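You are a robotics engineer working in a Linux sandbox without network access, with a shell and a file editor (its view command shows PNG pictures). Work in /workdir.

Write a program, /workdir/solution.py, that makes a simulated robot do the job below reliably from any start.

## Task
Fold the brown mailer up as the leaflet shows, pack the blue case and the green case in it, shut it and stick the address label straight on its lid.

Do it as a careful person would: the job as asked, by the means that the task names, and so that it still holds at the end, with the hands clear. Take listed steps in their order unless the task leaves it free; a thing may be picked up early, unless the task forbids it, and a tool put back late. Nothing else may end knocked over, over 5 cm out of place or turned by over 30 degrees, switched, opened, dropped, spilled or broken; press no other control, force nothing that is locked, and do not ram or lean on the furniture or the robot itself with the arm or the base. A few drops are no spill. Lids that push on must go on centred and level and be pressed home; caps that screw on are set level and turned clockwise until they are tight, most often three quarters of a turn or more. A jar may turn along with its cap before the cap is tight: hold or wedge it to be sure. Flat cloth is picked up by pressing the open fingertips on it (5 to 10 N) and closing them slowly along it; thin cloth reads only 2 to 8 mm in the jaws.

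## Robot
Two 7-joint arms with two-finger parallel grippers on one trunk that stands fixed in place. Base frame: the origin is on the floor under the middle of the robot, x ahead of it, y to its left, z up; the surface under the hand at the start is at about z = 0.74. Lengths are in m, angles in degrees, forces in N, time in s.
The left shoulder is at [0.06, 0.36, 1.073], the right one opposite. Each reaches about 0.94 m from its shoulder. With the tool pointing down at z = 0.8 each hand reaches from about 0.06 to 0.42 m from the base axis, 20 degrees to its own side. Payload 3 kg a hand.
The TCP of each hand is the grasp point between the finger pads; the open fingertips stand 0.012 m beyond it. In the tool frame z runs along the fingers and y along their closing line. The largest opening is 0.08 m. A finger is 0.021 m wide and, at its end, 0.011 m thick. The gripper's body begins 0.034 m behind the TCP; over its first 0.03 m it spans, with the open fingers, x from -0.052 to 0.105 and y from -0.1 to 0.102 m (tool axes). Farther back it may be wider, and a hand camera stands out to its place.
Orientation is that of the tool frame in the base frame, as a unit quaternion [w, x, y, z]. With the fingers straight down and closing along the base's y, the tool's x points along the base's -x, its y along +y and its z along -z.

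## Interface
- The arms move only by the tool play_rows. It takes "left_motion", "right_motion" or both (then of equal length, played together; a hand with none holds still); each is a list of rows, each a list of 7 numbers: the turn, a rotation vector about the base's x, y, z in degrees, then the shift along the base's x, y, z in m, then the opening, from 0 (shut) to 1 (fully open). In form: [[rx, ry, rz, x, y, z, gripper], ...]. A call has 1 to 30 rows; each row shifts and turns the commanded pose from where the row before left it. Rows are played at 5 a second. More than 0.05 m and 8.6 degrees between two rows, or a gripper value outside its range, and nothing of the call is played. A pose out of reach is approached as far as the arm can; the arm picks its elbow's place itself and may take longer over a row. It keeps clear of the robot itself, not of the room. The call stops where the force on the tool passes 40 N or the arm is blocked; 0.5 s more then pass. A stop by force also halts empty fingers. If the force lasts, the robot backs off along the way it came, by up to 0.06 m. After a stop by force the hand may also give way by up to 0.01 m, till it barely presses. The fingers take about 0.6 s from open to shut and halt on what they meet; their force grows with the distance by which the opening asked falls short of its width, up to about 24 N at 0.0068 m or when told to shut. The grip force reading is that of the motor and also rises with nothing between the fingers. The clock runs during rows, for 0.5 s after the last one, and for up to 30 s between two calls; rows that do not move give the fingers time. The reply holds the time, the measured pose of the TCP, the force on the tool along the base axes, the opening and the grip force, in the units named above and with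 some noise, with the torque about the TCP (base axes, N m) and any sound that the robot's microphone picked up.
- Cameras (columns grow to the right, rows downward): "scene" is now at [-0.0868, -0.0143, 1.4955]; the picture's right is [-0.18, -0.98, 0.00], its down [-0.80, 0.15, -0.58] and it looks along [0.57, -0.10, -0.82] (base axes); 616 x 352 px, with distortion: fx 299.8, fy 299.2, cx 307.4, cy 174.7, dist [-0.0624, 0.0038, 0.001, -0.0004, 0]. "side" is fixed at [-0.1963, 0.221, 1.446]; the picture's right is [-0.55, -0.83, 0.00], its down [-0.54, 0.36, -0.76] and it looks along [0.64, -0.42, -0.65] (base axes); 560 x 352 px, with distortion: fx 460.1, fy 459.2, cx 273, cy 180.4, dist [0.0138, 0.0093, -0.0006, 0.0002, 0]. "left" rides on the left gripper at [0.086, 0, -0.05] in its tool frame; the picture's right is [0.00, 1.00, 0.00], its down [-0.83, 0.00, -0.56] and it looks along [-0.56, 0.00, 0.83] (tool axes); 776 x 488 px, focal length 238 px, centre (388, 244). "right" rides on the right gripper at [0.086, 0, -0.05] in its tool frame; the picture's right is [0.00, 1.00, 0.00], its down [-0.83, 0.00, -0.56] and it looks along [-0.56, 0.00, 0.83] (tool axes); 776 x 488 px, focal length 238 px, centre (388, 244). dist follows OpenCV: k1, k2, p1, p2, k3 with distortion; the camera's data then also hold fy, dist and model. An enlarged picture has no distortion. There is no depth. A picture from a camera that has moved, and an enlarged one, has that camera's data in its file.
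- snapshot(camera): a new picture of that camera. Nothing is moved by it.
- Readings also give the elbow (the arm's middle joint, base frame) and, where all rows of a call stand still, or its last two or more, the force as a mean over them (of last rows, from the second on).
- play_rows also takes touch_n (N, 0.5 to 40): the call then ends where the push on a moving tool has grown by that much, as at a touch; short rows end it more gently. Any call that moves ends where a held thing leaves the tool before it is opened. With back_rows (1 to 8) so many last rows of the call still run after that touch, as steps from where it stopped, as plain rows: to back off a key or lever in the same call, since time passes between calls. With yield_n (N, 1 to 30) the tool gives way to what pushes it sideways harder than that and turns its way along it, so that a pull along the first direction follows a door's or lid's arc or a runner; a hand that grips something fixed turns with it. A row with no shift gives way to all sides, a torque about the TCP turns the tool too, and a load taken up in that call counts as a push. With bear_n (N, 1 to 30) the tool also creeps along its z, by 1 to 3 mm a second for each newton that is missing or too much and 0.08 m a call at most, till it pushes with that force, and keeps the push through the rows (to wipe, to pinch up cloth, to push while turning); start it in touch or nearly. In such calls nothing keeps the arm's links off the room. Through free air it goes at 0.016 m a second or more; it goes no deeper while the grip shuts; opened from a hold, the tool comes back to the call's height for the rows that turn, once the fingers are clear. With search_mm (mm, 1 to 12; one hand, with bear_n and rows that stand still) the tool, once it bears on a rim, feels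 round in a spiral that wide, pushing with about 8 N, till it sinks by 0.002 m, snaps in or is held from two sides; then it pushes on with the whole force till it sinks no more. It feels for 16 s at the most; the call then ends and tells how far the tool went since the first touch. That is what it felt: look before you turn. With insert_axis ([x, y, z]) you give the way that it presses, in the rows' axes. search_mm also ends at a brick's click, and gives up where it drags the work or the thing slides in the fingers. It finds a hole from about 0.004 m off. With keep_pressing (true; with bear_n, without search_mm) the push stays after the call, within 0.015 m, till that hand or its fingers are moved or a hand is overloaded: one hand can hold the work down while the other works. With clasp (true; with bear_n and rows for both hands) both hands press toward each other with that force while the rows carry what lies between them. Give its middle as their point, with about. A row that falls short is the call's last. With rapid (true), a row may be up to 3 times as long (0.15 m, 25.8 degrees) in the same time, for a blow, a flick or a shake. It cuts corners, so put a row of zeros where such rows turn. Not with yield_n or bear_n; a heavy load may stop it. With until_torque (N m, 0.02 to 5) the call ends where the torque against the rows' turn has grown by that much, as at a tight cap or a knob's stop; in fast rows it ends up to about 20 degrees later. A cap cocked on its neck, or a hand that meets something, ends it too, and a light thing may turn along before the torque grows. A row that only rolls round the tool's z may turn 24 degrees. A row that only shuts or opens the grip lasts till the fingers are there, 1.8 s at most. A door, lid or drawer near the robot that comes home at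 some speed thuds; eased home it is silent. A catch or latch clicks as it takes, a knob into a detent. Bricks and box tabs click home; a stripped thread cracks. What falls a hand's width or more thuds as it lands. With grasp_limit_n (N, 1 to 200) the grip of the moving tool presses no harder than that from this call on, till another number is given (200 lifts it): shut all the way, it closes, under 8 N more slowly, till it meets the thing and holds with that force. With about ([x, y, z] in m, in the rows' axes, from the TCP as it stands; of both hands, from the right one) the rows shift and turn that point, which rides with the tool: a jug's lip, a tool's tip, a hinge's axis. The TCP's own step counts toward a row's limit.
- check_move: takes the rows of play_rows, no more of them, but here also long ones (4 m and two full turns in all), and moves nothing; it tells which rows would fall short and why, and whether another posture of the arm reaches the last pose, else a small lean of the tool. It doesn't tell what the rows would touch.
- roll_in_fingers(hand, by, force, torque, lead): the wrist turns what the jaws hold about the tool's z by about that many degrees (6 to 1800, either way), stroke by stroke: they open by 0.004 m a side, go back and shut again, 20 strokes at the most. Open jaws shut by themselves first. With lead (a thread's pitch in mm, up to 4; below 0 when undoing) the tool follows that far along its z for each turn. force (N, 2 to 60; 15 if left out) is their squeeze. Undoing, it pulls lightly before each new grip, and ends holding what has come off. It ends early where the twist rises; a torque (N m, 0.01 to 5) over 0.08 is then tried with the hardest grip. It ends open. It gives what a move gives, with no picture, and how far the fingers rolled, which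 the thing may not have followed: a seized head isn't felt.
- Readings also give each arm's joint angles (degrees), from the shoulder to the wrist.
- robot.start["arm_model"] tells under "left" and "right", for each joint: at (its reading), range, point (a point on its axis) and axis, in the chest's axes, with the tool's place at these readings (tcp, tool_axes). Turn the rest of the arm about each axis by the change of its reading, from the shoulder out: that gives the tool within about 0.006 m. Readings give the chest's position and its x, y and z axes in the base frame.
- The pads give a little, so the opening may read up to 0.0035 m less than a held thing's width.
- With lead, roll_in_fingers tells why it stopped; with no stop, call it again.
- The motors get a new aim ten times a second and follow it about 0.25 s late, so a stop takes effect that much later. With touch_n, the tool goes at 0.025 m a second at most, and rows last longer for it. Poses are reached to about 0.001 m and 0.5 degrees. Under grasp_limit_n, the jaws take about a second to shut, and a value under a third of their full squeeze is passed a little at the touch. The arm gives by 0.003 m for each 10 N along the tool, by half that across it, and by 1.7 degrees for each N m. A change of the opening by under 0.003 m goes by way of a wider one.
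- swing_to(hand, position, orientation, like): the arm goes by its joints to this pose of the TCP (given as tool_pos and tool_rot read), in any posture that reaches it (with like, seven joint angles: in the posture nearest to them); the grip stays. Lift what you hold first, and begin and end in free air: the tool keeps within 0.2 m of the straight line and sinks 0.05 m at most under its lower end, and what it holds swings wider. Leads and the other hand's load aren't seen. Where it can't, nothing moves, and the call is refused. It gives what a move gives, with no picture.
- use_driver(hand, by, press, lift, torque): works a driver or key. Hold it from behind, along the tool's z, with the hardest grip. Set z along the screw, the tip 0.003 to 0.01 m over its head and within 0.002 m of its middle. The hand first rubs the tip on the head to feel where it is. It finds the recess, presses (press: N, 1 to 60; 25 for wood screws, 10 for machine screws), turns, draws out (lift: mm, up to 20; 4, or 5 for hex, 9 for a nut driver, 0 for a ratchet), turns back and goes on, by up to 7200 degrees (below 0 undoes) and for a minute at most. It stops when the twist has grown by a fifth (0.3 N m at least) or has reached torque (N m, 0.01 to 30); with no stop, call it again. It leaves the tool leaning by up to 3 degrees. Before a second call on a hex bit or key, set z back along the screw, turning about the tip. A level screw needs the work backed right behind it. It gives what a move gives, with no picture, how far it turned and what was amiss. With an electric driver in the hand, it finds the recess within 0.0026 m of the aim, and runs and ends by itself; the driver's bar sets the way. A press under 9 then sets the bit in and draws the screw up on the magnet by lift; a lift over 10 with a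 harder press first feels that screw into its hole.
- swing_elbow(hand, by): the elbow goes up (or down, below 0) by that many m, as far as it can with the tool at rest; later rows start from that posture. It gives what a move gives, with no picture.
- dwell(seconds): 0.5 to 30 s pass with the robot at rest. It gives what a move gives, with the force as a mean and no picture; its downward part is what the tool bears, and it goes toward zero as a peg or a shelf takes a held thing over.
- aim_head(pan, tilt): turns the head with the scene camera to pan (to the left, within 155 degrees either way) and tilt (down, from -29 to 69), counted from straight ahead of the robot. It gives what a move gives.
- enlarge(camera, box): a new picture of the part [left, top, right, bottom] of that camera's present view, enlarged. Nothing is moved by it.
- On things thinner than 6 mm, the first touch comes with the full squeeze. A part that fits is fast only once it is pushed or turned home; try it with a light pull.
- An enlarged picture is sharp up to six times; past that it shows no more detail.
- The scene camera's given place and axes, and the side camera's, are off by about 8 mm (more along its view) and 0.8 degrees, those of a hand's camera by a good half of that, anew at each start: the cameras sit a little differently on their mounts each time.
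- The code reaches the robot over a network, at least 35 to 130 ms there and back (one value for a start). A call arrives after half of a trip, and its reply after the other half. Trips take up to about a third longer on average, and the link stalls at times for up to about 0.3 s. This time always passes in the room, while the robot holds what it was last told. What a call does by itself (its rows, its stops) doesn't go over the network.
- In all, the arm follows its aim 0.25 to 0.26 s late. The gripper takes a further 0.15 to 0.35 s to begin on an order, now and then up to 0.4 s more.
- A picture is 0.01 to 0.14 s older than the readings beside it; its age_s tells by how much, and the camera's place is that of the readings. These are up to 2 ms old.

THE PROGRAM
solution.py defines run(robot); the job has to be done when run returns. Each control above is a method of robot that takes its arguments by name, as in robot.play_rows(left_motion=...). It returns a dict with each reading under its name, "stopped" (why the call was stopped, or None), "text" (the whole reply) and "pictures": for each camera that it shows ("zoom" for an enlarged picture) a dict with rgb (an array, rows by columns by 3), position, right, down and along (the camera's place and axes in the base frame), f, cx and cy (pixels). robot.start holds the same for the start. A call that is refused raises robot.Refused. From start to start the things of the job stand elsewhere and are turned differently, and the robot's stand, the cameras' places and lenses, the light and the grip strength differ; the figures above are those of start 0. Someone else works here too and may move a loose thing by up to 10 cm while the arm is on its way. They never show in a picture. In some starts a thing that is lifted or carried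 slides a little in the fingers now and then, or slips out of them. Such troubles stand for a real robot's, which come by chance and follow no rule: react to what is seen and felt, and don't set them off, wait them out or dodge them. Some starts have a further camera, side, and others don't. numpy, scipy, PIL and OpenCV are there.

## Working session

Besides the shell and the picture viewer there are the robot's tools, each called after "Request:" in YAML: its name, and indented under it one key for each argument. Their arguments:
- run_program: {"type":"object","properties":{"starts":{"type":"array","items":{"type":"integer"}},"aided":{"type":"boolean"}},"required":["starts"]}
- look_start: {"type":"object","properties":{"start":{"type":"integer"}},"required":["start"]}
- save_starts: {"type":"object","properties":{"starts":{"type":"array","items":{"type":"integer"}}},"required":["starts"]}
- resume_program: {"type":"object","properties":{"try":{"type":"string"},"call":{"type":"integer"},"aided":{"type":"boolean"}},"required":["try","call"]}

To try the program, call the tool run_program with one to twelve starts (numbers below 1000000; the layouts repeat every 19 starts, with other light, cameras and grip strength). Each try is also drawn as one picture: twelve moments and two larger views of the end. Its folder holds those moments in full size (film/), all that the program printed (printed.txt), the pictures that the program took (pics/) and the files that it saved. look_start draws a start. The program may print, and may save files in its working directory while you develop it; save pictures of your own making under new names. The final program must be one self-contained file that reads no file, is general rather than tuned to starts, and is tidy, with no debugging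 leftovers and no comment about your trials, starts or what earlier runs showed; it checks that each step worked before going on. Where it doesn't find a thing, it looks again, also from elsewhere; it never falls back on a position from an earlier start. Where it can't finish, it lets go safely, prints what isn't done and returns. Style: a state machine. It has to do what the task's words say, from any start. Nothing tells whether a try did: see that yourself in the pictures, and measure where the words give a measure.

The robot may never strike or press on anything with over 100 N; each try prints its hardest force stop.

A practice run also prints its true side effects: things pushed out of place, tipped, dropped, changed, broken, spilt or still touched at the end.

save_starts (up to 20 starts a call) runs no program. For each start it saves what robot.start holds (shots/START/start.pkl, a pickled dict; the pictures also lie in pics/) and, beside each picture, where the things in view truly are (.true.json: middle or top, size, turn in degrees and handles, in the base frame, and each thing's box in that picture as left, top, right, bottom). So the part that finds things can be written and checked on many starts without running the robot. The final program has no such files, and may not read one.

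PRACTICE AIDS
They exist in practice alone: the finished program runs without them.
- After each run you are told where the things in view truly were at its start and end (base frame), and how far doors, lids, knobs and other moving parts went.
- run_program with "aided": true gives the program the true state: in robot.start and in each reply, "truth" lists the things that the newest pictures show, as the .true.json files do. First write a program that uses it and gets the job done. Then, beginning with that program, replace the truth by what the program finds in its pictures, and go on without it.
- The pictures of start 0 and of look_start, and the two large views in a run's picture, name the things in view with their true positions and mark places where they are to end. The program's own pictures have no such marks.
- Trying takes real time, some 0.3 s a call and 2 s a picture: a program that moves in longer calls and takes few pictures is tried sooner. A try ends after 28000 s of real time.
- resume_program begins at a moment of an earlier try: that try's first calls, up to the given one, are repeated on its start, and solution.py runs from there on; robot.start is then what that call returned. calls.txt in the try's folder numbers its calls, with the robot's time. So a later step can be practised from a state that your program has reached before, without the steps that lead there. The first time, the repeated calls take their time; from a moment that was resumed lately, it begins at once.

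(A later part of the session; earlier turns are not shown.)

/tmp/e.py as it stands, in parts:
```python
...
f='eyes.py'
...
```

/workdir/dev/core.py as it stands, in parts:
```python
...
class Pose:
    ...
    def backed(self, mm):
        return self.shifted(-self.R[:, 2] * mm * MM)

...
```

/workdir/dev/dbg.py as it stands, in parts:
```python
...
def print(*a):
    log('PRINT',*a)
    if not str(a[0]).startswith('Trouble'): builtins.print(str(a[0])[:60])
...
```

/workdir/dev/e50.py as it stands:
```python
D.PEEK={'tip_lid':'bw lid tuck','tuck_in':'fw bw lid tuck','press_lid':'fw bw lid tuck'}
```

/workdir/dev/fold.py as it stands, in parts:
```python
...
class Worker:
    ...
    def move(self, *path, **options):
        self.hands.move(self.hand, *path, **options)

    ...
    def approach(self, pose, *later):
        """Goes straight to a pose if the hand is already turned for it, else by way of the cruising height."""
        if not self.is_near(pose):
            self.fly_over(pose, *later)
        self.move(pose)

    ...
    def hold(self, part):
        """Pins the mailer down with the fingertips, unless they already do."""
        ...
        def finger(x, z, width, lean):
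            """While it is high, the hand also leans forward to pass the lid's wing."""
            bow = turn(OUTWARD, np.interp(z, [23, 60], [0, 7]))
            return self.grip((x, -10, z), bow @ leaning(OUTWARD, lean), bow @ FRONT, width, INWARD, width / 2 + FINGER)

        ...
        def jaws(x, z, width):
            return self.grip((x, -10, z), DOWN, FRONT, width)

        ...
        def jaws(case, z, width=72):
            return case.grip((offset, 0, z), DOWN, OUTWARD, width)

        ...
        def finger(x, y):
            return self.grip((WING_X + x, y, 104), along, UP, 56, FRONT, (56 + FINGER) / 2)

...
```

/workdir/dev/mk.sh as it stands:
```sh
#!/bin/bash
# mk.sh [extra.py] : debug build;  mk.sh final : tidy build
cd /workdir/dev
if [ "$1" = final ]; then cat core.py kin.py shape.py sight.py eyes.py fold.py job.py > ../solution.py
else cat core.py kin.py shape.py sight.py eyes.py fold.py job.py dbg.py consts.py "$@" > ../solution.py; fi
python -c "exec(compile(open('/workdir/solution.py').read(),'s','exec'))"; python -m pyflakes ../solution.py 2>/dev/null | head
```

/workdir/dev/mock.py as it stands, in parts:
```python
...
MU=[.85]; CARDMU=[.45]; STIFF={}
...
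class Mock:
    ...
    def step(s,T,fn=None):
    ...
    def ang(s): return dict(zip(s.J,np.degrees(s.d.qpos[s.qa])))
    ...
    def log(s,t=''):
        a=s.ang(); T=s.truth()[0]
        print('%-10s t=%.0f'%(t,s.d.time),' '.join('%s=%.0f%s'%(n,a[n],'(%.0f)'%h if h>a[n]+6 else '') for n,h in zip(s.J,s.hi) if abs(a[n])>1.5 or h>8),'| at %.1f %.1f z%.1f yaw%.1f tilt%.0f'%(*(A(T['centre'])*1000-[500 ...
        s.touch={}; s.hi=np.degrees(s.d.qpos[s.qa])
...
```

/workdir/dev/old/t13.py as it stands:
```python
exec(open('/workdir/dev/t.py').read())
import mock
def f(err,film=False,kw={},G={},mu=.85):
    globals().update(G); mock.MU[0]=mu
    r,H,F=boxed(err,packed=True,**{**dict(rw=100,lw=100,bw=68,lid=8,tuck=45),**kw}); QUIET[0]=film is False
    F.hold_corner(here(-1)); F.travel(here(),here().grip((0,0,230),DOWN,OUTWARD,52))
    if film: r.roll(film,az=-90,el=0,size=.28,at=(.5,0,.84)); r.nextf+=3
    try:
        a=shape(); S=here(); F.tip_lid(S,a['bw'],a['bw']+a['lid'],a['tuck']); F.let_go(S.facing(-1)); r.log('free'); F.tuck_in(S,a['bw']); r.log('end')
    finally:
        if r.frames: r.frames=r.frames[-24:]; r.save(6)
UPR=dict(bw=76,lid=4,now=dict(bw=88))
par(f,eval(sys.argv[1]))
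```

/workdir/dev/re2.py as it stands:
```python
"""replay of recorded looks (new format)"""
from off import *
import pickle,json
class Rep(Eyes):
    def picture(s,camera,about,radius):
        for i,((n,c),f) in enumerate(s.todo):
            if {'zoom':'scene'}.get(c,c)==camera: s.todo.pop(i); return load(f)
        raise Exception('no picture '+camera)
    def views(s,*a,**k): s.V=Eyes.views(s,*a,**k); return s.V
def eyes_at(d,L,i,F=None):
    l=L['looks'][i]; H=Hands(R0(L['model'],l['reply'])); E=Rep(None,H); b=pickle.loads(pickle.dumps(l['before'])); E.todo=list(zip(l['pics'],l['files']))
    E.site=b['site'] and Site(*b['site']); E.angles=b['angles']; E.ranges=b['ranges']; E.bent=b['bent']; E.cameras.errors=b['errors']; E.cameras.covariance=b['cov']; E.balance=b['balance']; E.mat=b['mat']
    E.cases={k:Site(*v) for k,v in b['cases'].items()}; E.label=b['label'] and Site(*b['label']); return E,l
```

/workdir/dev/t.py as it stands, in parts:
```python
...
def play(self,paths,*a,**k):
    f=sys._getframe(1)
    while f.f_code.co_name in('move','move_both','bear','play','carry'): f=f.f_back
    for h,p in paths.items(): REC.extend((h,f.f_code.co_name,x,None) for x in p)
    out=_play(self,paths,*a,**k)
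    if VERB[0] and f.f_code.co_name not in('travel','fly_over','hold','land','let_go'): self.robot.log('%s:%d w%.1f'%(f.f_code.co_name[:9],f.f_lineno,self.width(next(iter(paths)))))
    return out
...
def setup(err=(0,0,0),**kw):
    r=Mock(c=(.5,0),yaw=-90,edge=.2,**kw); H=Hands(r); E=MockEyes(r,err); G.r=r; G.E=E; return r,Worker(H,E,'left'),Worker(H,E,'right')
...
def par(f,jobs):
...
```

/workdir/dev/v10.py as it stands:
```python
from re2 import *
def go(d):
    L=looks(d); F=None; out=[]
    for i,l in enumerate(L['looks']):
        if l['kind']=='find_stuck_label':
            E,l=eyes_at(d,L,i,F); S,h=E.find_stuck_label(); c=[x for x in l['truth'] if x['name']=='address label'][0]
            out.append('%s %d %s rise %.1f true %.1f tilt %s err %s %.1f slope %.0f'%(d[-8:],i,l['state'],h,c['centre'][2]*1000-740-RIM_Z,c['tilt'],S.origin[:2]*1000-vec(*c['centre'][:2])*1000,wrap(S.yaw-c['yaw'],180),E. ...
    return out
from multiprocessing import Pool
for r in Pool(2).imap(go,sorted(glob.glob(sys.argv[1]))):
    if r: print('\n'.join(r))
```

```bash
cd /workdir/dev && cat t11.py t12.py t13.py; cat t.py
```

```text
from t import *
import mock,t
def ear(far,dx,end,wall=80,dy=0,sweep=None,z=35):
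    mock.MU[0]=.9
    def at_ear(self,end,x,y,width,inner=False):
        return self.grip((EAR_X+x,end*(WALL_Y+6+y),z),leaning(OUTWARD,np.interp(x,[-11,26],[67.5,far])),UP,width,FRONT*end,inner*(width+FINGER)/2)
    if far: Worker.at_ear=at_ear
    if sweep: t.SWEEP=sweep
    r,L,R=setup((dx,dy,0),sets=dict(fw=wall+4,bw=wall+4,lid=4,rfe=92 if end>0 else -13,rbe=-13,lbe=-13,lfe=-13),dahl=0)
    with contextlib.redirect_stdout(io.StringIO()): L.hold('flap'); r.log('held')
    try: R.fold_ear(end)
    except Trouble as e: print('TROUBLE',e,end=' ')
    r.step(.5); a=r.ang(); n='rbe' if end>0 else 'rfe'; w='bw' if end>0 else 'fw'; i=r.J.index
    print('%s=%.0f(%.0f) %s=%.0f(%.0f)'%(n,a[n],r.hi[i(n)],w,a[w],r.hi[i(w)]),' '.join('%s:%.0f'%kv for kv in r.touch.items() if kv[1]>.15 and kv[0][0]=='R'))
if __name__=='__main__': par(ear,eval(sys.argv[1]))
from t import *
import mock,t
OLD=((28, 12), (28, 2), (27, -8), (25, -15), (21, -20), (16, -22), (10, -21), (3, -19), (-4, -18), (-11, -15))
O68=((33, 12), (33, 2), (32, -8), (30, -16), (26, -22), (20, -24), (13, -23), (5, -20), (-4, -18), (-11, -15))
SPI=((34, 12), (34, 2), (30, -8), (24, -14), (18, -18), (12, -20), (6, -20), (0, -19), (-5, -17), (-11, -15))
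def ear(name,z,cmu,stiff,dx,end,mu=1.0,wall=80,dy=0):
    mock.MU[0]=mu; mock.CARDMU[0]=cmu; mock.STIFF.update(fe=stiff,be=stiff); sweep=globals()[name]
    def at_ear(self,end,x,y,width,inner=False):
        return self.grip((EAR_X+x,end*(WALL_Y+6+y),np.interp(x,[-11,26],[35,z])),leaning(OUTWARD,np.interp(x,[-11,26],[67.5,60])),UP,width,FRONT*end,inner*(width+FINGER)/2)
    r,L,R=setup((dx,dy,0),sets=dict(fw=wall+4,bw=wall+4,lid=4,rfe=92 if end>0 else -13,rbe=-13,lbe=-13,lfe=-13),dahl=0)
    with contextlib.redirect_stdout(io.StringIO()): L.hold('flap'); r.log('held')
    f=partial(at_ear,R,end,width=46,inner=True); n='rbe' if end>0 else 'rfe'; w='bw' if end>0 else 'fw'
    R.approach(f(sweep[0][0],32).backed(30)); R.move(f(sweep[0][0],32)); out=[]
    mx=[0]; st=r.creases
    def cr(): st(); mx[0]=max(mx[0],np.linalg.norm(r.H['right']['F']))
    r.creases=cr; rows=[]
    R.hands.play({'right':[f(*at) for at in sweep]},step=7,touch_n=39); a=r.ang()
    print('maxF %.1f %s=%.0f %s peak %.0f'%(mx[0],n,a[n],w,r.hi[r.J.index(w)]),' '.join('%s:%.0f'%kv for kv in r.touch.items() if kv[1]>.15 and kv[0][0]=='R'))
if __name__=='__main__': par(ear,eval(sys.argv[1]))
from t import *
import mock,t
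def ear(dx,end,sweep=None,wall=80):
    mock.MU[0]=.9
    if sweep: t.SWEEP=sweep
    r,L,R=setup((dx,0,0),sets=dict(fw=wall+4,bw=wall+4,lid=4,rfe=92 if end>0 else -13,rbe=-13,lbe=-13,lfe=-13),dahl=0)
    with contextlib.redirect_stdout(io.StringIO()): L.hold('flap'); r.log('held')
    n='rbe' if end>0 else 'rfe'; w='bw' if end>0 else 'fw'; pr=r.play_rows
    def rows(right_motion,**k):
        for row in right_motion:
            o=pr(right_motion=[row],**k); a=r.ang(); T=r.truth()[0]
            print('p%s w%.0f %s=%.0f %s=%.0f tilt%.1f'%(R.site.local(o['right_tool_pos']).round(),o['right_gripper_width']*1000,n,a[n],w,a[w],T['tilt']),' '.join('%s:%.0f'%kv for kv in r.touch.items() if kv[1]>.5 and kv[0][0]=='R')); r.touch={}
        print('--'); return o
    mv=R.look
    def look(): r.play_rows=rows
    R.look=look; R.fold_ear(end)
ear(*eval(sys.argv[1]))
"""harness: exec library + mock"""
import sys,io,contextlib,re; sys.path.insert(0,'/workdir/dev')
from mock import Mock,FULL
for f in('core.py','kin.py','shape.py','fold.py'): exec(compile(open('/workdir/dev/'+f).read(),f,'exec'))
np.set_printoptions(precision=1,suppress=True,linewidth=200)
class MockEyes:
    def __init__(s,r,err): s.r=r; s.err=err; s.check_mailer()
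    def check_mailer(s):
        t=s.r.truth()[0]; S=Site(vec(*t['centre'][:2],.74),t['yaw']); s.site=Site(S.point((*s.err[:2],0)),S.yaw+s.err[2]); s.angles={FULL[k]:v for k,v in s.r.ang().items()}
    def foresee(s,*g): pass
    def foresee_move(s,*a): pass
    def label_place(s): return Site(s.site.point((19,0,0)),s.site.yaw)
    def slopes(s): return s.angles['back wall'],s.angles['back wall']+s.angles['lid']
    def case(s,i): t=s.r.truth()[1+i]; return Site(vec(*t['centre'][:2],.74),t['yaw'])
def simple_swing(self,hand,pose,*later): self.swing_to(hand,pose,np.zeros(7))
Hands.swing=simple_swing; REC=[]
_play=Hands.play; VERB=[0]
def play(self,paths,*a,**k):
    f=sys._getframe(1)
    while f.f_code.co_name in('move','move_both','bear','play','carry'): f=f.f_back
    for h,p in paths.items(): REC.extend((h,f.f_code.co_name,x,None) for x in p)
    out=_play(self,paths,*a,**k)
    if VERB[0] and f.f_code.co_name not in('travel','fly_over','hold','land','let_go'): self.robot.log('%s:%d w%.1f'%(f.f_code.co_name[:9],f.f_lineno,self.width(next(iter(paths)))))
    return out
Hands.play=play
def setup(err=(0,0,0),**kw):
    r=Mock(c=(.5,0),yaw=-90,edge=.2,**kw); H=Hands(r); E=MockEyes(r,err); G.r=r; G.E=E; return r,Worker(H,E,'left'),Worker(H,E,'right')
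class G: pass
def par(f,jobs):
    import multiprocessing as mp
    global _w
    def _w(j):
        o=io.StringIO()
        with contextlib.redirect_stdout(o):
            try: f(*j)
            except Trouble as e: print('TROUBLE',e); G.r.log('x')
        return '%s\n%s'%(j,o.getvalue())
    with mp.Pool(2) as p:
        for s in p.imap(_w,jobs): print(s,end='',flush=True)
def boxed(err=(0,0,0),packed=False,cases=(),now={},**sets):
    S=dict(fw=76,bw=76,lid=12,tuck=-8,rfe=88,lfe=88,rbe=88,lbe=88,row=47,low=47,rwt=47,lwt=47,riw=58,liw=58); S.update(sets)
    r,L,R=setup(err,sets=S,now={**dict(fw=89,bw=89,row=89.5,low=89.5,rwt=90,lwt=90,riw=90.5,liw=90.5),**now},cases=[(.504,0,.7512,-90),(.504,0,.7674,-90)] if packed else cases)
    log=r.log
    def short(t):
        o=io.StringIO()
        with contextlib.redirect_stdout(o): log(t)
        print(re.sub(r' ([lr]([fb]e|ow|wt|iw))=\S+|latch','',o.getvalue()),end='')
    r.log=short; return r,L,R
```

```bash
cd /workdir/dev && python t13.py "(0,-1)" 2>&1 | cut -c1-170 | awk 'NR%1==0' | head -70
```

```text
p[ 124. -112.   33.] w46 rfe=-12 fw=81 tilt0.1 
--
p[ 124. -106.   33.] w46 rfe=-12 fw=81 tilt0.1 
p[124. -99.  33.] w46 rfe=-10 fw=81 tilt0.0 
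p[125. -92.  33.] w46 rfe=-1 fw=82 tilt0.1 Rfin-rfe:1
p[125. -87.  33.] w46 rfe=5 fw=83 tilt0.2 Rfin-rfe:1
p[124. -83.  33.] w46 rfe=10 fw=84 tilt0.4 Rfin-rfe:1
p[123. -77.  33.] w46 rfe=18 fw=84 tilt0.0 Rfin-rfe:1
p[121. -72.  33.] w46 rfe=25 fw=84 tilt0.0 Rfin-rfe:1
p[118. -69.  33.] w46 rfe=33 fw=83 tilt0.1 Rfin-rfe:2
p[115. -66.  34.] w46 rfe=42 fw=83 tilt0.0 Rfin-rfe:2
p[112. -64.  34.] w46 rfe=51 fw=82 tilt0.0 Rfin-rfe:2
p[109. -62.  35.] w46 rfe=59 fw=82 tilt0.1 Rfin-rfe:2
p[104. -60.  36.] w46 rfe=72 fw=81 tilt0.4 Rfin-rfe:2
p[ 98. -60.  37.] w46 rfe=85 fw=80 tilt0.6 Rfin-rfe:2
p[ 92. -61.  38.] w46 rfe=99 fw=79 tilt1.1 Rfin-rfe:4
p[ 88. -63.  39.] w46 rfe=114 fw=78 tilt1.6 Rfin-rfe:4
p[ 82. -65.  40.] w46 rfe=133 fw=78 tilt2.4 Rfin-rfe:4 Rpad-rfe:4
--
p[ 82. -58.  40.] w32 rfe=128 fw=75 tilt2.3 Rpad-rfe:4 Rfin-rfe:1
p[ 81. -53.  40.] w22 rfe=128 fw=69 tilt2.0 Rfin-rfe:2 Rpad-rfe:3 Rblo-rwt:3
p[ 82. -51.  40.] w15 rfe=135 fw=70 tilt1.8 Rblo-rwt:3 Rpad-fw:5 Rpad-rfe:5
p[ 82. -49.  40.] w10 rfe=150 fw=75 tilt1.5 Rpad-fw:11 Rpad-rfe:15 Rblo-rwt:9
p[ 82. -49.  40.] w10 rfe=152 fw=75 tilt1.5 Rpad-fw:9 Rpad-rfe:15 Rblo-rwt:9
p[ 82. -49.  40.] w10 rfe=154 fw=75 tilt1.5 Rpad-fw:8 Rpad-rfe:15 Rblo-rwt:8
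p[ 82. -49.  40.] w10 rfe=155 fw=75 tilt1.5 Rpad-fw:8 Rpad-rfe:15 Rblo-rwt:7
p[ 82. -49.  40.] w10 rfe=156 fw=75 tilt1.5 Rpad-fw:7 Rpad-rfe:15 Rblo-rwt:7
--
p[ 82. -47.  40.] w26 rfe=128 fw=74 tilt1.4 Rpad-fw:3 Rpad-rfe:9 Rblo-rwt:4
p[ 82. -43.  39.] w42 rfe=117 fw=74 tilt1.5 Rpad-rfe:3 Rblo-rwt:3 Rfin-rfe:1
p[ 84. -42.  39.] w52 rfe=110 fw=74 tilt1.3 Rfin-rfe:1 Rblo-rwt:3
p[ 87. -40.  38.] w52 rfe=104 fw=74 tilt0.6 Rfin-rfe:1 Rblo-rwt:3
p[ 92. -40.  37.] w52 rfe=97 fw=73 tilt0.0 
p[ 96. -40.  37.] w52 rfe=90 fw=73 tilt0.0 
p[101. -40.  36.] w52 rfe=89 fw=73 tilt0.1 
--
p[116. -40.  33.] w52 rfe=89 fw=73 tilt0.1 
p[131. -40.  42.] w52 rfe=89 fw=73 tilt0.1 
p[146. -40.  50.] w52 rfe=89 fw=73 tilt0.1 
--
```

```bash
cd /workdir/dev && cat core.py
```

```text
import re
from contextlib import suppress
from dataclasses import dataclass
from enum import Enum
from functools import partial
from itertools import cycle, product

import cv2
import numpy as np
from scipy.linalg import block_diag
from scipy.optimize import least_squares
from scipy.spatial.transform import Rotation

MM = 1e-3
UP = np.array([0.0, 0.0, 1.0])
HANDS = ("left", "right")
TABLE = 0.74
FULL_OPENING = 80.0
TIP = 12.0      # mm from the TCP to the fingertips
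GIVE = 0.3      # mm by which the arm gives for each newton along the tool
FINGER = 11.0   # mm, thickness of a fingertip


class Trouble(Exception):
    """A step did not go as it should."""


class Lost(Trouble):
    """A thing is not seen."""


# ---------------------------------------------------------------- geometry

def vec(*values):
    return np.array(values, float)


def unit(v):
    return np.asarray(v, float) / np.linalg.norm(v)


def cos(degrees):
    return np.cos(np.radians(degrees))


def sin(degrees):
    return np.sin(np.radians(degrees))


def wrap(degrees, period=360):
    return (degrees + period / 2) % period - period / 2


def turn(axis, degrees):
    return Rotation.from_rotvec(unit(axis) * degrees, degrees=True).as_matrix()


def turn_between(start, end):
    return Rotation.from_matrix(end @ start.T).as_rotvec(degrees=True)


@dataclass
class Pose:
    """A hand: its TCP (m), its axes and its opening (mm)."""
    p: np.ndarray
    R: np.ndarray
    width: float

    def shifted(self, by):
        return Pose(self.p + by, self.R, self.width)

    def raised(self, mm):
        return self.shifted(UP * mm * MM)

    def backed(self, mm):
        return self.shifted(-self.R[:, 2] * mm * MM)

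    def opened(self, width):
        return Pose(self.p, self.R, width)

    def turned(self, axis, degrees, about):
        R = turn(axis, degrees)
        return Pose(about + R @ (self.p - about), R @ self.R, self.width)


@dataclass
class Site:
    """Axes on the table, in mm. With side = -1, x is mirrored, so one path serves both ends of the mailer."""
    origin: np.ndarray
    yaw: float
    side: int = 1

    def facing(self, side):
        return Site(self.origin, self.yaw, side)

    def vector(self, v):
        return turn(UP, self.yaw) @ (np.asarray(v, float) * [self.side, 1, 1])

    def point(self, at):
        return self.origin + self.vector(at) * MM

    def components(self, v):
        return (turn(UP, self.yaw).T @ v) * [self.side, 1, 1]

    def local(self, p):
        return self.components(p - self.origin) / MM

    def grip(self, at, along, camera, width, toward=None, by=0.0):
        """The pose with the fingers along `along` and the fingertips' middle at `at`.

        With `toward`, it is the point `by` mm to that side on the closing line that lies at `at`.
        """
        z = unit(self.vector(along))
        y = unit(np.cross(z, self.vector(camera)))
        p = self.point(at) - z * TIP * MM
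        if toward is not None:
            p = p - y * np.sign(y @ self.vector(toward)) * by * MM
        return Pose(p, np.column_stack([np.cross(y, z), y, z]), width)


DOWN, FRONT, BACK, INWARD, OUTWARD = vec(0, 0, -1), vec(0, -1, 0), vec(0, 1, 0), vec(-1, 0, 0), vec(1, 0, 0)


def leaning(toward, degrees):
    """The fingers' direction for a hand that leans over to that side."""
    return DOWN * cos(degrees) - unit(toward) * sin(degrees)


# ---------------------------------------------------------------- motion

class Hands:
    """Plays paths of poses and keeps track of what each hand was last told."""

    def __init__(self, robot):
        self.robot = robot
        self.reply = robot.start if "left_tool_pos" in robot.start else robot.dwell(seconds=0.5)
        self.aim = {hand: self.measured(hand) for hand in HANDS}
        self.arms = {hand: Arm(hand, robot.start["arm_model"][hand], self.reply) for hand in HANDS}
        self.heard = ""

    def measured(self, hand):
        w, x, y, z = self.reply[hand + "_tool_rot"]
        return Pose(np.array(self.reply[hand + "_tool_pos"]), Rotation.from_quat([x, y, z, w]).as_matrix(),
                    self.width(hand))

    def width(self, hand):
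        return float(np.clip(self.reply[hand + "_gripper_width"] / MM, 0, FULL_OPENING))

    def force(self, hand):
        return np.array(self.reply[hand + "_force"])

    def torque(self, hand):
        return np.array(self.reply[hand + "_ft_torque"])

    def joints(self, hand):
        return np.radians(self.reply[hand + "_joint angles"])

    def take_over(self, hand):
        self.aim[hand] = self.measured(hand).opened(self.aim[hand].width)

    def steps(self, paths, step, swing):
        """Cuts the hands' paths into equally many steps of at most `step` mm and `swing` degrees."""
        poses = {hand: [self.aim[hand]] for hand in paths}
        for goals in zip(*paths.values()):
            legs = [(done, done[-1], goal, turn_between(done[-1].R, goal.R)) for done, goal in zip(poses.values(), goals)]
            size = max(max(np.linalg.norm(goal.p - last.p) / MM / step, np.linalg.norm(spin) / swing) for _, last, goal, spin in legs)
            count = max(1, int(np.ceil(size - 1e-6)))
            for done, last, goal, spin in legs:
                done += [Pose(last.p + (goal.p - last.p) * part, Rotation.from_rotvec(spin * part, degrees=True).as_matrix() @ last.R, goal.width)
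                         for part in np.arange(1, count + 1) / count]
        return poses

    def fell_short(self):
        misses = re.findall(r"short by ([\d.]+) m and ([\d.]+) degrees", self.reply["text"])
        return "out of reach" in self.reply["text"] and (not misses or any(float(way) > 3 * MM or float(angle) > 2 for way, angle in misses))

    def play(self, paths, step=45, swing=8, rest=0, patience=4, **options):
        """Plays the hands' paths together. Returns why they were stopped, or None.

        Card that shifts in the fingers stops a call as if it had been dropped; `patience` is how often to go on then.
        """
        poses = {hand: path + path[-1:] * rest for hand, path in self.steps(paths, step, swing).items()}
        for first in range(0, len(next(iter(poses.values()))) - 1, 30):
            parts = {hand: path[first:first + 31] for hand, path in poses.items()}
            rows = {hand + "_motion": [np.r_[turn_between(a.R, b.R), b.p - a.p, np.clip(b.width / FULL_OPENING, 0, 1)].tolist()
                                       for a, b in zip(part, part[1:])] for hand, part in parts.items()}
            self.reply = self.robot.play_rows(**rows, **options)
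            self.heard += self.reply["text"]
            for hand, part in parts.items():
                self.aim[hand] = part[-1].shifted(self.aim[hand].p - part[0].p)
            stopped = self.reply["stopped"]
            if stopped or self.fell_short():
                for hand in HANDS:
                    self.take_over(hand)
                row = re.search(r"in row (\d+)", stopped or "")
                if row and "left the tool" in stopped and patience:
                    return self.play({hand: path[first + int(row[1]):] for hand, path in poses.items()}, patience=patience - 1, **options)
                return stopped or "out of reach"
            for hand in paths if "bear_n" in options else ():
                aim = self.aim[hand]
                axis = vec(*options.get("insert_axis", aim.R[:, 2]))
                crept = (self.measured(hand).p - aim.p - GIVE * MM * self.force(hand)) @ axis
                self.aim[hand] = aim.shifted(axis * crept)
        return None

    def move_both(self, paths, **options):
        """Plays paths that have to run to their end."""
        stopped = self.play(paths, **options)
        if stopped:
            raise Trouble(f"the {' and '.join(paths)} hand was stopped: {stopped}")

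    def move(self, hand, *path, **options):
        self.move_both({hand: path}, **options)

    def swing(self, hand, pose, *later):
        """Goes to a pose by the joints, into a posture from which the hand can go straight on through the later poses."""
        arm, other = self.arms[hand], HANDS[hand == "left"]
        outward, now = vec(0, 1 if hand == "left" else -1, 0), self.joints(hand)
        room = min(-3, arm.wall_gap(now) - 5), min(35, arm.gap(now, self.arms[other], self.joints(other)) - 5)

        def clear(way, gap=room[1]):
            return way is not None and all(arm.wall_gap(q) > room[0] and arm.gap(q, self.arms[other], self.joints(other)) > gap for q in way)

        for _, posture in arm.postures([pose, *later]):
            for aside in (0, 0.07, -0.07, 0.14, -0.14, 0.21):
                goal = pose.shifted(outward * aside)
                level = Pose(goal.p, self.aim[hand].R, self.aim[hand].width)
                last_leg = arm.follow(posture, [goal])
                if not clear(last_leg, 0):
                    continue
                if not clear(np.linspace(now, last_leg[-1], 12)):
                    first_leg = arm.follow(now, [level])
                    if not clear(first_leg, 0) or not clear(np.linspace(first_leg[-1], last_leg[-1], 12)):
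                        continue
                    self.move(hand, level)
                    now = self.joints(hand)
                if self.swing_to(hand, goal, last_leg[-1]):
                    return self.move(hand, pose) if aside else None
        raise Trouble(f"the {hand} hand finds no way to its place")

    def swing_to(self, hand, pose, angles):
        x, y, z, w = Rotation.from_matrix(pose.R).as_quat()
        try:
            self.reply = self.robot.swing_to(hand=hand, position=pose.p.tolist(), orientation=[w, x, y, z], like=np.degrees(angles).tolist())
        except self.robot.Refused:
            return False
        self.aim[hand] = pose.opened(self.aim[hand].width)
        if self.reply["stopped"]:
            self.take_over(hand)
            raise Trouble(f"the {hand} hand was stopped: {self.reply['stopped']}")
        return True
```

```bash
cd /workdir/dev && cat > t14.py <<'EOF'
from t import *
import mock,t
P=dict(
SPI=((34, 12), (34, 2), (30, -8), (24, -14), (18, -18), (12, -20), (6, -20), (0, -19), (-5, -17), (-11, -15)),
OLD=((28, 12), (28, 2), (27, -8), (25, -15), (21, -20), (16, -22), (10, -21), (3, -19), (-4, -18), (-11, -15)),
A=((34, 12), (34, 2), (30, -8), (25, -15), (19, -20), (13, -23), (6, -24), (0, -23), (-6, -21), (-11, -18), (-11,-15)),
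B=((34, 12), (34, 2), (30, -8), (24, -14), (18, -18), (12, -21), (6, -23), (0, -24), (-6, -23), (-11, -20), (-11,-15)),
C=((34, 12), (34, 2), (30, -8), (24, -14), (18, -18), (12, -21), (6, -23), (0, -24), (-6, -23), (-11, -20)),
)
SQ=dict(a=((6, 32), (1, 22), (-2, 14), (-3, 6.5)), b=((2,32),(-3,22),(-6,14),(-6,6.5)), c=((0,32),(-6,20),(-8,12),(-7,6.5)), d=((6,32),(1,22),(-4,14),(-8,6.5)))
def ear(name,sq,dx,end,wall=80,dy=0):
    mock.MU[0]=.9
    r,L,R=setup((dx,dy,0),sets=dict(fw=wall+4,bw=wall+4,lid=4,rfe=92 if end>0 else -13,rbe=-13,lbe=-13,lfe=-13),dahl=0)
    with contextlib.redirect_stdout(io.StringIO()): L.hold('flap'); r.log('held')
    self=R; jaws, finger = partial(self.at_ear, end), partial(self.at_ear, end, width=46, inner=True)
    n='rbe' if end>0 else 'rfe'; w='bw' if end>0 else 'fw'; i=r.J.index
    self.approach(finger(33,32).backed(25)); self.move(finger(33,32))
    st=self.hands.play({self.hand: [finger(*at) for at in P[name]]}, step=7, touch_n=12); s1=r.ang()[w]; pk=r.hi[i(w)]
    self.move(*[jaws(-11, y, width) for y, width in SQ[sq]], rest=4); s2=r.ang()[w]
    self.move(*[jaws(*at) for at in ((-11, -6, 26), (-10, -10, 42), (-4, -12, 52), (10, -12, 52))], step=6)
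    self.move(jaws(26, -12, 52), jaws(26, -12, 52).backed(35), step=20)
    r.step(.5); a=r.ang()
    print(st or '','%s=%.0f(%.0f) %s: peak %.0f swept %.0f squeezed %.0f end %.0f'%(n,a[n],r.hi[i(n)],w,pk,s1,s2,a[w]),' '.join('%s:%.0f'%kv for kv in r.touch.items() if kv[1]>1.5 and kv[0][0]=='R'))
if __name__=='__main__': par(ear,eval(sys.argv[1]))
EOF
time python t14.py "[(n,s,0,-1) for n,s in (('OLD','a'),('SPI','a'),('SPI','b'),('SPI','d'),('A','a'),('A','b'),('B','a'),('B','b'),('C','b'),('C','c'))]" | paste - - | cut -c1-200
```

```text
('OLD', 'a', 0, -1)	 rfe=82(145) fw: peak 89 swept 81 squeezed 75 end 73 Rfin-rfe:5 Rpad-rfe:17 Rblo-rwt:9 Rpad-fw:11 Rblo-riw:3
('SPI', 'a', 0, -1)	 rfe=84(149) fw: peak 84 swept 78 squeezed 75 end 73 Rfin-rfe:4 Rpad-rfe:16 Rblo-rwt:9 Rpad-fw:11
('SPI', 'b', 0, -1)	 rfe=84(149) fw: peak 84 swept 78 squeezed 76 end 74 Rfin-rfe:4 Rpad-rfe:15 Rblo-rwt:10 Rpad-fw:10
('SPI', 'd', 0, -1)	 rfe=83(148) fw: peak 84 swept 78 squeezed 77 end 74 Rfin-rfe:4 Rpad-rfe:15 Rblo-rwt:9 Rpad-fw:11
('A', 'a', 0, -1)	 rfe=85(150) fw: peak 84 swept 77 squeezed 75 end 73 Rfin-rfe:4 Rpad-rfe:16 Rblo-rwt:9 Rpad-fw:11
('A', 'b', 0, -1)	 rfe=86(151) fw: peak 84 swept 77 squeezed 76 end 74 Rfin-rfe:4 Rpad-rfe:15 Rblo-rwt:9 Rpad-fw:11
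('B', 'a', 0, -1)	 rfe=84(149) fw: peak 84 swept 78 squeezed 75 end 73 Rfin-rfe:4 Rpad-rfe:16 Rblo-rwt:9 Rpad-fw:11 Rblo-riw:3
('B', 'b', 0, -1)	 rfe=84(149) fw: peak 84 swept 78 squeezed 76 end 74 Rfin-rfe:4 Rpad-rfe:15 Rblo-rwt:10 Rpad-fw:11 Rblo-riw:3
('C', 'b', 0, -1)	 rfe=85(151) fw: peak 84 swept 82 squeezed 76 end 74 Rfin-rfe:4 Rpad-rfe:15 Rblo-rwt:9 Rpad-fw:10 Rblo-riw:3
('C', 'c', 0, -1)	 rfe=85(150) fw: peak 84 swept 82 squeezed 76 end 74 Rfin-rfe:4 Rpad-rfe:15 Rblo-rwt:10 Rpad-fw:10 Rblo-riw:3
real	1m9.331s
user	1m48.068s
sys	0m0.224s
```

```bash
cd /workdir/dev && cat sum.sh sec.sh dbg.py; ./sum.sh 069 $(ls ../data/069 | sed 's/.*start//' | head -2) | cut -c1-200 | head -80
```

```text
#!/bin/bash
r=$1; shift; for k in "$@"; do echo "== $k"; grep -E "PRINT|PEEK|walls" /workdir/runs/${r}_start$k/log.txt | grep -v -E "^PRINT (SURVEY|Not done|CLEAR)" | sed 's/^PRINT //; s/; the commanded pose.*//; s/(the readings are from after the stop)//; s/^Trouble [^:]*:/  !/; s/hand was stopped: stopped in//; s/the force on the tool passed its limit at//' | cut -c1-${W:-150}; done
#!/bin/bash
# sec.sh run start STATE nth : one section of a log
awk -v s="===== $3 " -v n="${4:-1}" 'index($0,"=====")==1{on=0; if(index($0,s)==1){c++; if(c==n||n==0) on=1}} on' /workdir/runs/$1_start$2/log.txt | grep -v -E "STALE|^PRINT [A-Z_]+ t" | sed 's/<[a-z_]*:[0-9]*//; s/ stale:.*//; s/; the commanded pose.*//; s/(the readings are from after the stop)//' | cut -c1-${5:-200}


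import sys,pickle,builtins,copy,time,traceback
np.set_printoptions(precision=1,suppress=True,linewidth=220)
class D: log=None; state=''; looks=[]; n=0; pics=[]; told={}; T=[]; PEEK={}; E=None
def log(*a):
    D.log=D.log or open('log.txt','w'); builtins.print(*a,file=D.log,flush=True)
def print(*a):
    log('PRINT',*a)
    if not str(a[0]).startswith('Trouble'): builtins.print(str(a[0])[:60])
def short(n): return {'lid':'lid','tuck flap':'tuck'}.get(n,''.join(w[0] for w in n.split()))
def angs(A): return ' '.join('%s=%.0f'%(short(k),v) for k,v in A.items() if abs(v)>2)
def parts(T): return {t['name'][13:]:t for t in T if t['name'].startswith('brown mailer')}
class Spy:
    def __init__(s,r): s.r=r; s.start=r.start; s.Refused=r.Refused; s.last=r.start
    def __getattr__(s,n):
        def f(**k):
            D.n+=1; fr=sys._getframe(1); names=[]
            while fr and fr.f_code.co_name!='run':
                if fr.f_code.co_name not in('move','move_both','play','swing_to','<lambda>','<listcomp>'): names.append('%s:%d'%(fr.f_code.co_name,fr.f_lineno))
                fr=fr.f_back
            try: r=getattr(s.r,n)(**k)
            except s.r.Refused as e: log(D.n,n,names[:2],'REFUSED',str(e)[:300]); raise
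            if n in('snapshot','enlarge'): D.pics.append((D.n,next(iter(r['pictures'])))); D.T=D.T+(r.get('truth') or []); return r
            s.last=r; S=getattr(D.E,'site',None) or Site(vec(0,0,.74),0); t='%d t%.0f %s'%(D.n,r['clock'],'<'.join(names[:2]))
            for h in HANDS:
                if h+'_motion' in k or k.get('hand')==h or r['stopped']:
                    t+=' %s p%s F%s w%.1f'%(h[0].upper(),'[%.0f %.0f %.1f]'%tuple(S.local(np.array(r[h+'_tool_pos']))),S.components(np.array(r[h+'_force'])).round().astype(int),r[h+'_gripper_width']*1000)
                    if n=='swing_to' or r['stopped'] or r[h+'_joint angles'][3]>163: t+=' q%s'%np.round(r[h+'_joint angles']).astype(int)
            extra=[l[:260] for l in r['text'].split('\n') if l and not l.startswith(('clock','left_','right_','chest','head','truth'))]
            extra=[l for l in extra if r['stopped'] or any(w in l for w in('heard','reach','short','meet','itself','lean','hardest','touch'))]
            log(t,*extra)
            who=names[0].split(':')[0] if names else ''
            if who in D.PEEK and 'truth' in s.start and n=='play_rows' and (who!='raise_flap' or 'bear_n' in k and D.state!='FRONT_FLAP'):
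                D.n+=1; N=parts(s.r.snapshot(camera='left' if 'left_motion' in k else 'right').get('truth') or [])
                log('  PEEK #%d'%D.n,' '.join('%s=%s'%(short(k),N[k]['now']) for k in N if short(k) in D.PEEK[who].split()),'at %s %.1f'%(S.local(vec(*N['']['centre'])),wrap(N['']['yaw']-S.yaw)) if '' in N else '')
            return r
        return f
def watch(name):
    f=getattr(Eyes,name)
    def g(s,*a):
        top=not getattr(D,'inside',0); D.inside=getattr(D,'inside',0)+1; out=None; t0=time.process_time(); by=sys._getframe(1).f_code.co_name; by=sys._getframe(2).f_code.co_name if by in('look','find','in_box') else by
        if top: D.pics=[]; D.T=[]; D.fits=[]; before=pickle.loads(pickle.dumps(dict(site=s.site and (s.site.origin,s.site.yaw),angles=s.angles,ranges=s.ranges,bent=s.bent,errors=s.cameras.errors,cov=s.cameras.covariance,balance=s.balance,mat=s.mat,cases={k:(v.origin,v.yaw) for k,v in s.cases.items()},label=s.label and (s.label.origin,s.label.yaw))))
        try: out=f(s,*a); return out
        except Trouble as e: out='LOST'; raise
        finally:
            D.inside-=1
            if top:
                D.looks.append(dict(kind=name,args=a,state=D.state,by=by,n=D.n,pics=D.pics,truth=D.T,before=before,reply={k:v for k,v in s.hands.reply.items() if k not in('pictures','truth','text')}))
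                t='   %s %d #%d m%s cpu%.1f'%({'check_mailer':'look'}.get(name,name),len(D.looks)-1,D.n,'/'.join('%.2f'%m for m in D.fits[-3:]),time.process_time()-t0)
                if isinstance(out,str): t+=' LOST'
                N=parts(D.T); D.err=''
                if s.site and name not in('find_case','find_label'):
                    t+=' @%.0f %.0f %.1f %s'%(*s.site.origin[:2]*1000,s.site.yaw,angs(s.angles))
                    if '' in N: e=np.r_[-s.site.local(vec(*N['']['centre']))[:2],wrap(s.site.yaw-N['']['yaw'])]; D.err+=' e%s'%e if abs(e).max()>1.6 else ''; D.err+=' tilt%d'%N['']['tilt'] if N['']['tilt']>1 else ''
                    D.err+=''.join(' %s:%s'%(short(k),v['now']) for k,v in N.items() if 'now' in v and abs(v['now']-s.angles[k])>5)
                    if D.err: t+=' TRUE'+D.err
                rise=0
                if isinstance(out,tuple): out,rise=out; t+=' rise %.1f'%rise
                if isinstance(out,Site):
                    c=[x for x in D.T if x['name']==('case' if name=='find_case' else 'address label')]; t+=' %s %s %.1f'%(a[:1],out.origin[:2]*1000,out.yaw)
                    if c: c=min(c,key=lambda x:np.linalg.norm(x['centre'][:2]-out.origin[:2])); t+=' err %s %.1f z%.0f tilt%s'%(out.origin[:2]*1000-vec(*c['centre'][:2])*1000,wrap(out.yaw-c['yaw'],180),c['centre'][2]*1000-740,c['tilt'])
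                    if name=='find_stuck_label': print('label %s %.1f rise %.1f'%(s.site.local(out.origin)[:2],wrap(out.yaw-s.site.yaw,180),rise))
                if name=='share_in_box' and not isinstance(out,str): t+=' %s %.2f %s'%(a[0],out,{(*s.site.local(vec(*x['centre'])).round().astype(int).tolist(),round(wrap(x['yaw']-s.site.yaw,180)),x['tilt']) for x in D.T if x['name']=='case'})
                if name=='survey': t+=' mat %s'%s.mat
                log(t)
    setattr(Eyes,name,g)
for _n in('survey','check_mailer','find_case','find_label','find_stuck_label','share_in_box'): watch(_n)
_fit=Cameras.fit
def fit(*a,**k): r=_fit(*a,**k); D.fits.append(r.matched); return r
Cameras.fit=fit
def run(robot):
    if 'arm_model' not in robot.start: robot.start['arm_model']=MODEL
    job=Job(Spy(robot)); D.E=job.eyes; D.model=robot.start['arm_model']
    def told(state,f):
        def g():
            D.state=state.name; log('=====',state.name,'call',D.n); D.err=''
            try: return f()
            finally:
                A=job.eyes.angles; S=job.eyes.site; new={k:v for k,v in A.items() if abs(v-D.told.get(k,0))>4}; D.told.update(new)
                log('PRINT %s t%.0f #%d'%(state.name,job.hands.reply['clock'],D.n),'@%.0f %.0f %.0f'%(*S.origin[:2]*1000,S.yaw) if S else '',' '.join('%s=%.0f'%(short(k),v) for k,v in new.items()),'TRUE'+D.err if D.err else '')
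                pickle.dump(dict(looks=D.looks,model=D.model),open('looks.pkl','wb'))
        return g
    job.steps={k:told(k,f) for k,f in job.steps.items()}
    first=tweak(job)
    try:
        if first is not False: job.run(*[first] if first else [])
    except Exception: log('PRINT CRASH',traceback.format_exc()); raise
def tweak(job): pass
== 21
ARRANGE t147 #104 @431 -34 -90  
FRONT_FLAP t200 #145 @437 -34 -89 fw=37 TRUE e[-2.   1.1  0.1]
PLACE t200 #148 @437 -34 -89  TRUE e[-2.1  1.   0. ]
TUCK_FLAP t234 #172 @431 -33 -91 lid=4 tuck=27 
BACK_WALL t306 #223 @431 -34 -91 bw=86 tuck=-0 lbe=-13 rbe=-14 
FRONT_WALL t370 #270 @468 -29 -91 fw=81 lfe=-13 rfe=-13 
RIGHT_EARS t407 #298 @466 -29 -92 rfe=91 rbe=92 
RIGHT_FLAP t439 #321 @466 -29 -92 rwt=15 riw=19 TRUE riw:3.0 rwt:28.7
NUDGE t457 #334 @466 -29 -92  
RIGHT_WALL t496 #359 @466 -29 -92 row=91 rwt=95 riw=85 TRUE rwt:81.6 riw:97.6
TRIM t496 #359 @466 -29 -92  
LEFT_EARS t576 #420 @470 -47 -88 lfe=93 lbe=91 
LEFT_FLAP t625 #453 @470 -47 -89 fw=86 lwt=14 liw=18 TRUE liw:2.5 lwt:28.8
LEFT_WALL t661 #477 @470 -47 -89 low=89 lwt=95 liw=85 TRUE lwt:87.9 liw:91.3
PACK t682 #493 @470 -47 -89  
  ! the case is not between the fingers
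PACK t753 #559 @471 -47 -89 lid=-16 TRUE lwt:87.8
LEFT_WING t780 #574 @464 -44 -84 lid=-6 tuck=-5 llw=103 TRUE lwt:87.5
RIGHT_WING t818 #605 @460 -47 -88 lid=-1 rlw=95 
SQUARE t818 #605 @460 -47 -88  
TUCK t854 #636 @478 -46 -87 tuck=40 
  PEEK #644 tuck=45.1 lid=-8.6 bw=84.5 at [1.4 1.1 2. ] 0.2
  PEEK #646 tuck=69.8 lid=21.3 at [1.4 0.1 1. ] 0.2
  PEEK #648 tuck=103.3 lid=19.2 bw=86.7 at [1.4 0.1 1. ] 0.2
  PEEK #650 tuck=115.5 lid=19.3 bw=89.2 at [1.4 0.1 1. ] 0.2
  PEEK #652 lid=67.6 tuck=114.2 fw=84.9 at [1.4 1.1 1. ] 0.2
  PEEK #654 lid=67.0 tuck=112.0 fw=84.9 at [1.4 1.1 1. ] 0.2
  PEEK #656 lid=75.4 tuck=97.4 fw=84.9 at [1.4 1.1 1. ] 0.2
  PEEK #658 lid=87.1 tuck=91.1 fw=84.9 at [1.4 1.1 1. ] 0.2
  PEEK #661 lid=93.4 tuck=85.8 fw=84.9 at [1.4 1.1 1. ] 0.2
  PEEK #663 lid=93.4 tuck=85.8 fw=84.9 bw=89.6 at [1.4 0.1 1. ] 0.2
SHUT t882 #666 @477 -45 -87 bw=90 lid=96 tuck=90 
  PEEK #674 lid=93.0 tuck=86.2 fw=84.9 at [1.2 0.1 1. ] -0.1
  PEEK #676 lid=92.9 tuck=86.3 fw=84.9 at [1.2 0.1 1. ] -0.1
  PEEK #679 lid=94.9 tuck=84.1 fw=84.9 at [0.2 0.2 1. ] -0.1
  PEEK #681 lid=92.9 tuck=86.4 fw=84.9 at [0.2 0.2 1. ] -0.1
  PEEK #683 lid=91.7 tuck=87.7 fw=84.9 at [0.2 0.2 1. ] -0.1
  PEEK #685 lid=91.7 tuck=87.7 fw=84.9 at [0.2 0.2 1. ] -0.1
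  PEEK #687 lid=91.7 tuck=87.7 fw=84.9 at [0.2 0.2 1. ] -0.1
  PEEK #689 lid=91.7 tuck=87.7 fw=84.9 bw=91.3 at [0.2 0.2 1. ] -0.1
HOME t905 #692 @477 -46 -87 lid=89 
label [17.8  5.7] -0.1 rise -0.7
LABEL t982 #736 @483 -45 -88 bw=83 
PRESS t1030 #769 @483 -45 -88  
  PEEK #777 lid=97.6 tuck=80.3 fw=84.8 bw=82.3 at [-0.  1.  1.] -0.4
  PEEK #779 lid=97.6 tuck=80.3 fw=84.8 bw=82.3 at [-0.  1.  1.] -0.4
  PEEK #782 lid=101.0 tuck=77.2 fw=84.8 bw=82.1 at [-0.  1.  1.] -0.4
  PEEK #784 lid=100.8 tuck=77.4 fw=84.8 bw=82.2 at [-0.  1.  1.] -0.4
  PEEK #786 lid=97.8 tuck=80.2 fw=84.8 bw=82.4 at [-0.1 -1.   1. ] 0.6
  PEEK #788 lid=97.8 tuck=80.2 fw=84.8 bw=82.4 at [-0.1 -1.   1. ] 0.6
label [18.1  4.7] -0.4 rise 0.0
SEAT t1052 #796 @480 -44 -87  
The mailer is folded, packed, shut and labelled.
== 25
ARRANGE t118 #90 @559 -84 -98  
FRONT_FLAP t170 #131 @568 -86 -95 fw=36 
PLACE t170 #134 @568 -86 -95  
TUCK_FLAP t205 #158 @564 -84 -97 tuck=29 
BACK_WALL t278 #209 @565 -83 -97 bw=86 lid=5 tuck=0 lbe=-12 rbe=-13 
FRONT_WALL t346 #257 @567 13 -88 fw=82 bw=78 lfe=-14 rfe=-12 
RIGHT_EARS t360 #266 @565 13 -88 rfe=40 
  ! the front ear is jammed
RIGHT_EARS t387 #289 @567 14 -88 rfe=92 rbe=40 
  ! the back ear is jammed
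RIGHT_EARS t407 #305 @557 13 -92 bw=72 rbe=94 TRUE e[ 0.4  1.7 -0. ]
RIGHT_FLAP t441 #328 @556 13 -92 rwt=15 riw=19 TRUE riw:3.1 rwt:29.0
NUDGE t460 #341 @556 12 -92 bw=87 
RIGHT_WALL t497 #365 @557 13 -91 row=90 rwt=95 riw=85 TRUE rbe:89.3
TRIM t497 #365 @557 13 -91  
LEFT_EARS t595 #441 @564 -42 -88 fw=87 lfe=93 lbe=92 TRUE rbe:89.3
LEFT_FLAP t648 #476 @565 -44 -88 lwt=13 liw=16 TRUE rbe:89.3 liw:0.4 lwt:28.5
LEFT_WALL t685 #500 @564 -44 -88 low=90 lwt=95 liw=85 TRUE rbe:89.3
PACK t756 #557 @564 -44 -88 lid=-19 TRUE rbe:89.4
LEFT_WING t777 #572 @557 -41 -83 lid=-5 tuck=-4 llw=95 TRUE rbe:89.3 lwt:89.6
RIGHT_WING t818 #603 @554 -43 -87 lid=0 rlw=101 
SQUARE t818 #603 @554 -43 -87  
TUCK t854 #634 @569 -44 -87 lid=-4 tuck=40 
  PEEK #642 tuck=44.5 lid=-7.8 bw=84.1 at [-0.9  0.1  2. ] -0.2
  PEEK #644 tuck=69.0 lid=20.9 at [-1.  -0.9  1. ] -0.2
```

```bash
cd /workdir/dev && ./mk.sh e50.py && (DYAW=-3 timeout 400 python stub.py "[4,9]" 2>&1 | tail -15 | cut -c1-200); timeout 170 python v10.py '/workdir/data/069/*' 2>&1 | tail -30 | cut -c1-160
```

```text
4 t846 looks 68 ok  CLEAR l park_case leaflet/body -37; CLEAR l park_case leaflet/l7 -33; CLEAR l park_case leaflet/l6 -25; CLEAR l park_case leaflet/cam -17; CLEAR l rise leaflet/body -10; ARRANGE l 
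9 t870 looks 70 ok  CLEAR l park_case leaflet/body -23; CLEAR l park_case leaflet/cam -20; CLEAR l park_case leaflet/l7 -17; CLEAR l rise leaflet/body -9; ARRANGE r drag q4 169; FRONT_FL r rise q4 166
_start25 92 LABEL rise -2.1 true -2.0 tilt 3 err [ 0.7 -0.3] -0.2 slope 177
_start25 95 SEAT rise -1.5 true -2.0 tilt 3 err [-0.  -0.9] 0.1 slope 183
_start27 104 LABEL rise 3.0 true 5.0 tilt 6 err [-1.6 -0.1] -0.3 slope 174
_start27 107 SEAT rise -1.9 true -2.0 tilt 3 err [ 0.  -0.6] -0.4 slope 181
multiprocessing.pool.RemoteTraceback: 
"""
Traceback (most recent call last):
  File "/workdir/dev/v10.py", line 6, in go
    E,l=eyes_at(d,L,i,F); S,h=E.find_stuck_label(); c=[x for x in l['truth'] if x['name']=='address label'][0]
                              ~~~~~~~~~~~~~~~~~~^^
  File "eyes.py", line 265, in find_stuck_label
    return self.fit_label(views, self.STUCK_LABEL, region, block((-36, 36), (-25, 0, 25), [RIM_Z]), unsure=10, least=0.28)
           ~~~~~~~~~~~~~~^^^^^^^^^^^^^^^^^^^^^^^^^^^^^^^^^^^^^^^^^^^^^^^^^^^^^^^^^^^^^^^^^^^^^^^^^^^^^^^^^^^^^^^^^^^^^^^^^
  File "eyes.py", line 246, in fit_label
    raise Lost("the label is not in sight")
off.Lost: the label is not in sight
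"""

The above exception was the direct cause of the following exception:

Traceback (most recent call last):
  File "/workdir/dev/v10.py", line 10, in <module>
    for r in Pool(2).imap(go,sorted(glob.glob(sys.argv[1]))):
             ~~~~~~~~~~~~^^^^^^^^^^^^^^^^^^^^^^^^^^^^^^^^^^^
off.Lost: the label is not in sight
```

```bash
cd /workdir/dev && cat v10.py; timeout 250 python v10.py '/workdir/data/069/*start[13][0-9]' 2>&1 | tail -30 | cut -c1-160; ls ../data/069
```

```text
from re2 import *
def go(d):
    L=looks(d); F=None; out=[]
    for i,l in enumerate(L['looks']):
        if l['kind']=='find_stuck_label':
            E,l=eyes_at(d,L,i,F); S,h=E.find_stuck_label(); c=[x for x in l['truth'] if x['name']=='address label'][0]
            out.append('%s %d %s rise %.1f true %.1f tilt %s err %s %.1f slope %.0f'%(d[-8:],i,l['state'],h,c['centre'][2]*1000-740-RIM_Z,c['tilt'],S.origin[:2]*1000-vec(*c['centre'][:2])*1000,wrap(S.yaw-c['yaw'],180),E.slopes()[1]))
    return out
from multiprocessing import Pool
for r in Pool(2).imap(go,sorted(glob.glob(sys.argv[1]))):
    if r: print('\n'.join(r))
_start30 99 LABEL rise 0.3 true 1.0 tilt 0 err [ 0.3 -0.4] 0.3 slope 173
_start30 102 SEAT rise -1.8 true -2.0 tilt 3 err [-0.  -0.2] -0.1 slope 181
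_start31 94 LABEL rise -1.6 true -1.0 tilt 1 err [0.5 0.2] 0.3 slope 174
_start31 97 SEAT rise -1.7 true -2.0 tilt 3 err [-1.1  0.2] -0.1 slope 176
_start34 101 LABEL rise -1.7 true -1.0 tilt 2 err [0.1 0.5] -0.2 slope 174
_start34 104 SEAT rise -2.3 true -2.0 tilt 3 err [0.3 0.1] 0.0 slope 181
_start36 103 LABEL rise -0.1 true 0.0 tilt 0 err [-0.1 -0.2] -0.6 slope 177
_start36 106 SEAT rise -1.8 true -2.0 tilt 3 err [-0.  -0.1] -0.4 slope 182
_start37 94 LABEL rise -0.8 true -1.0 tilt 1 err [-0.9  0.7] 0.2 slope 173
_start37 97 SEAT rise -2.3 true -2.0 tilt 3 err [1. 0.] -0.1 slope 180
069_start21
069_start25
069_start27
069_start28
069_start29
069_start30
069_start31
069_start34
069_start36
069_start37
069_start42
069_start52
```

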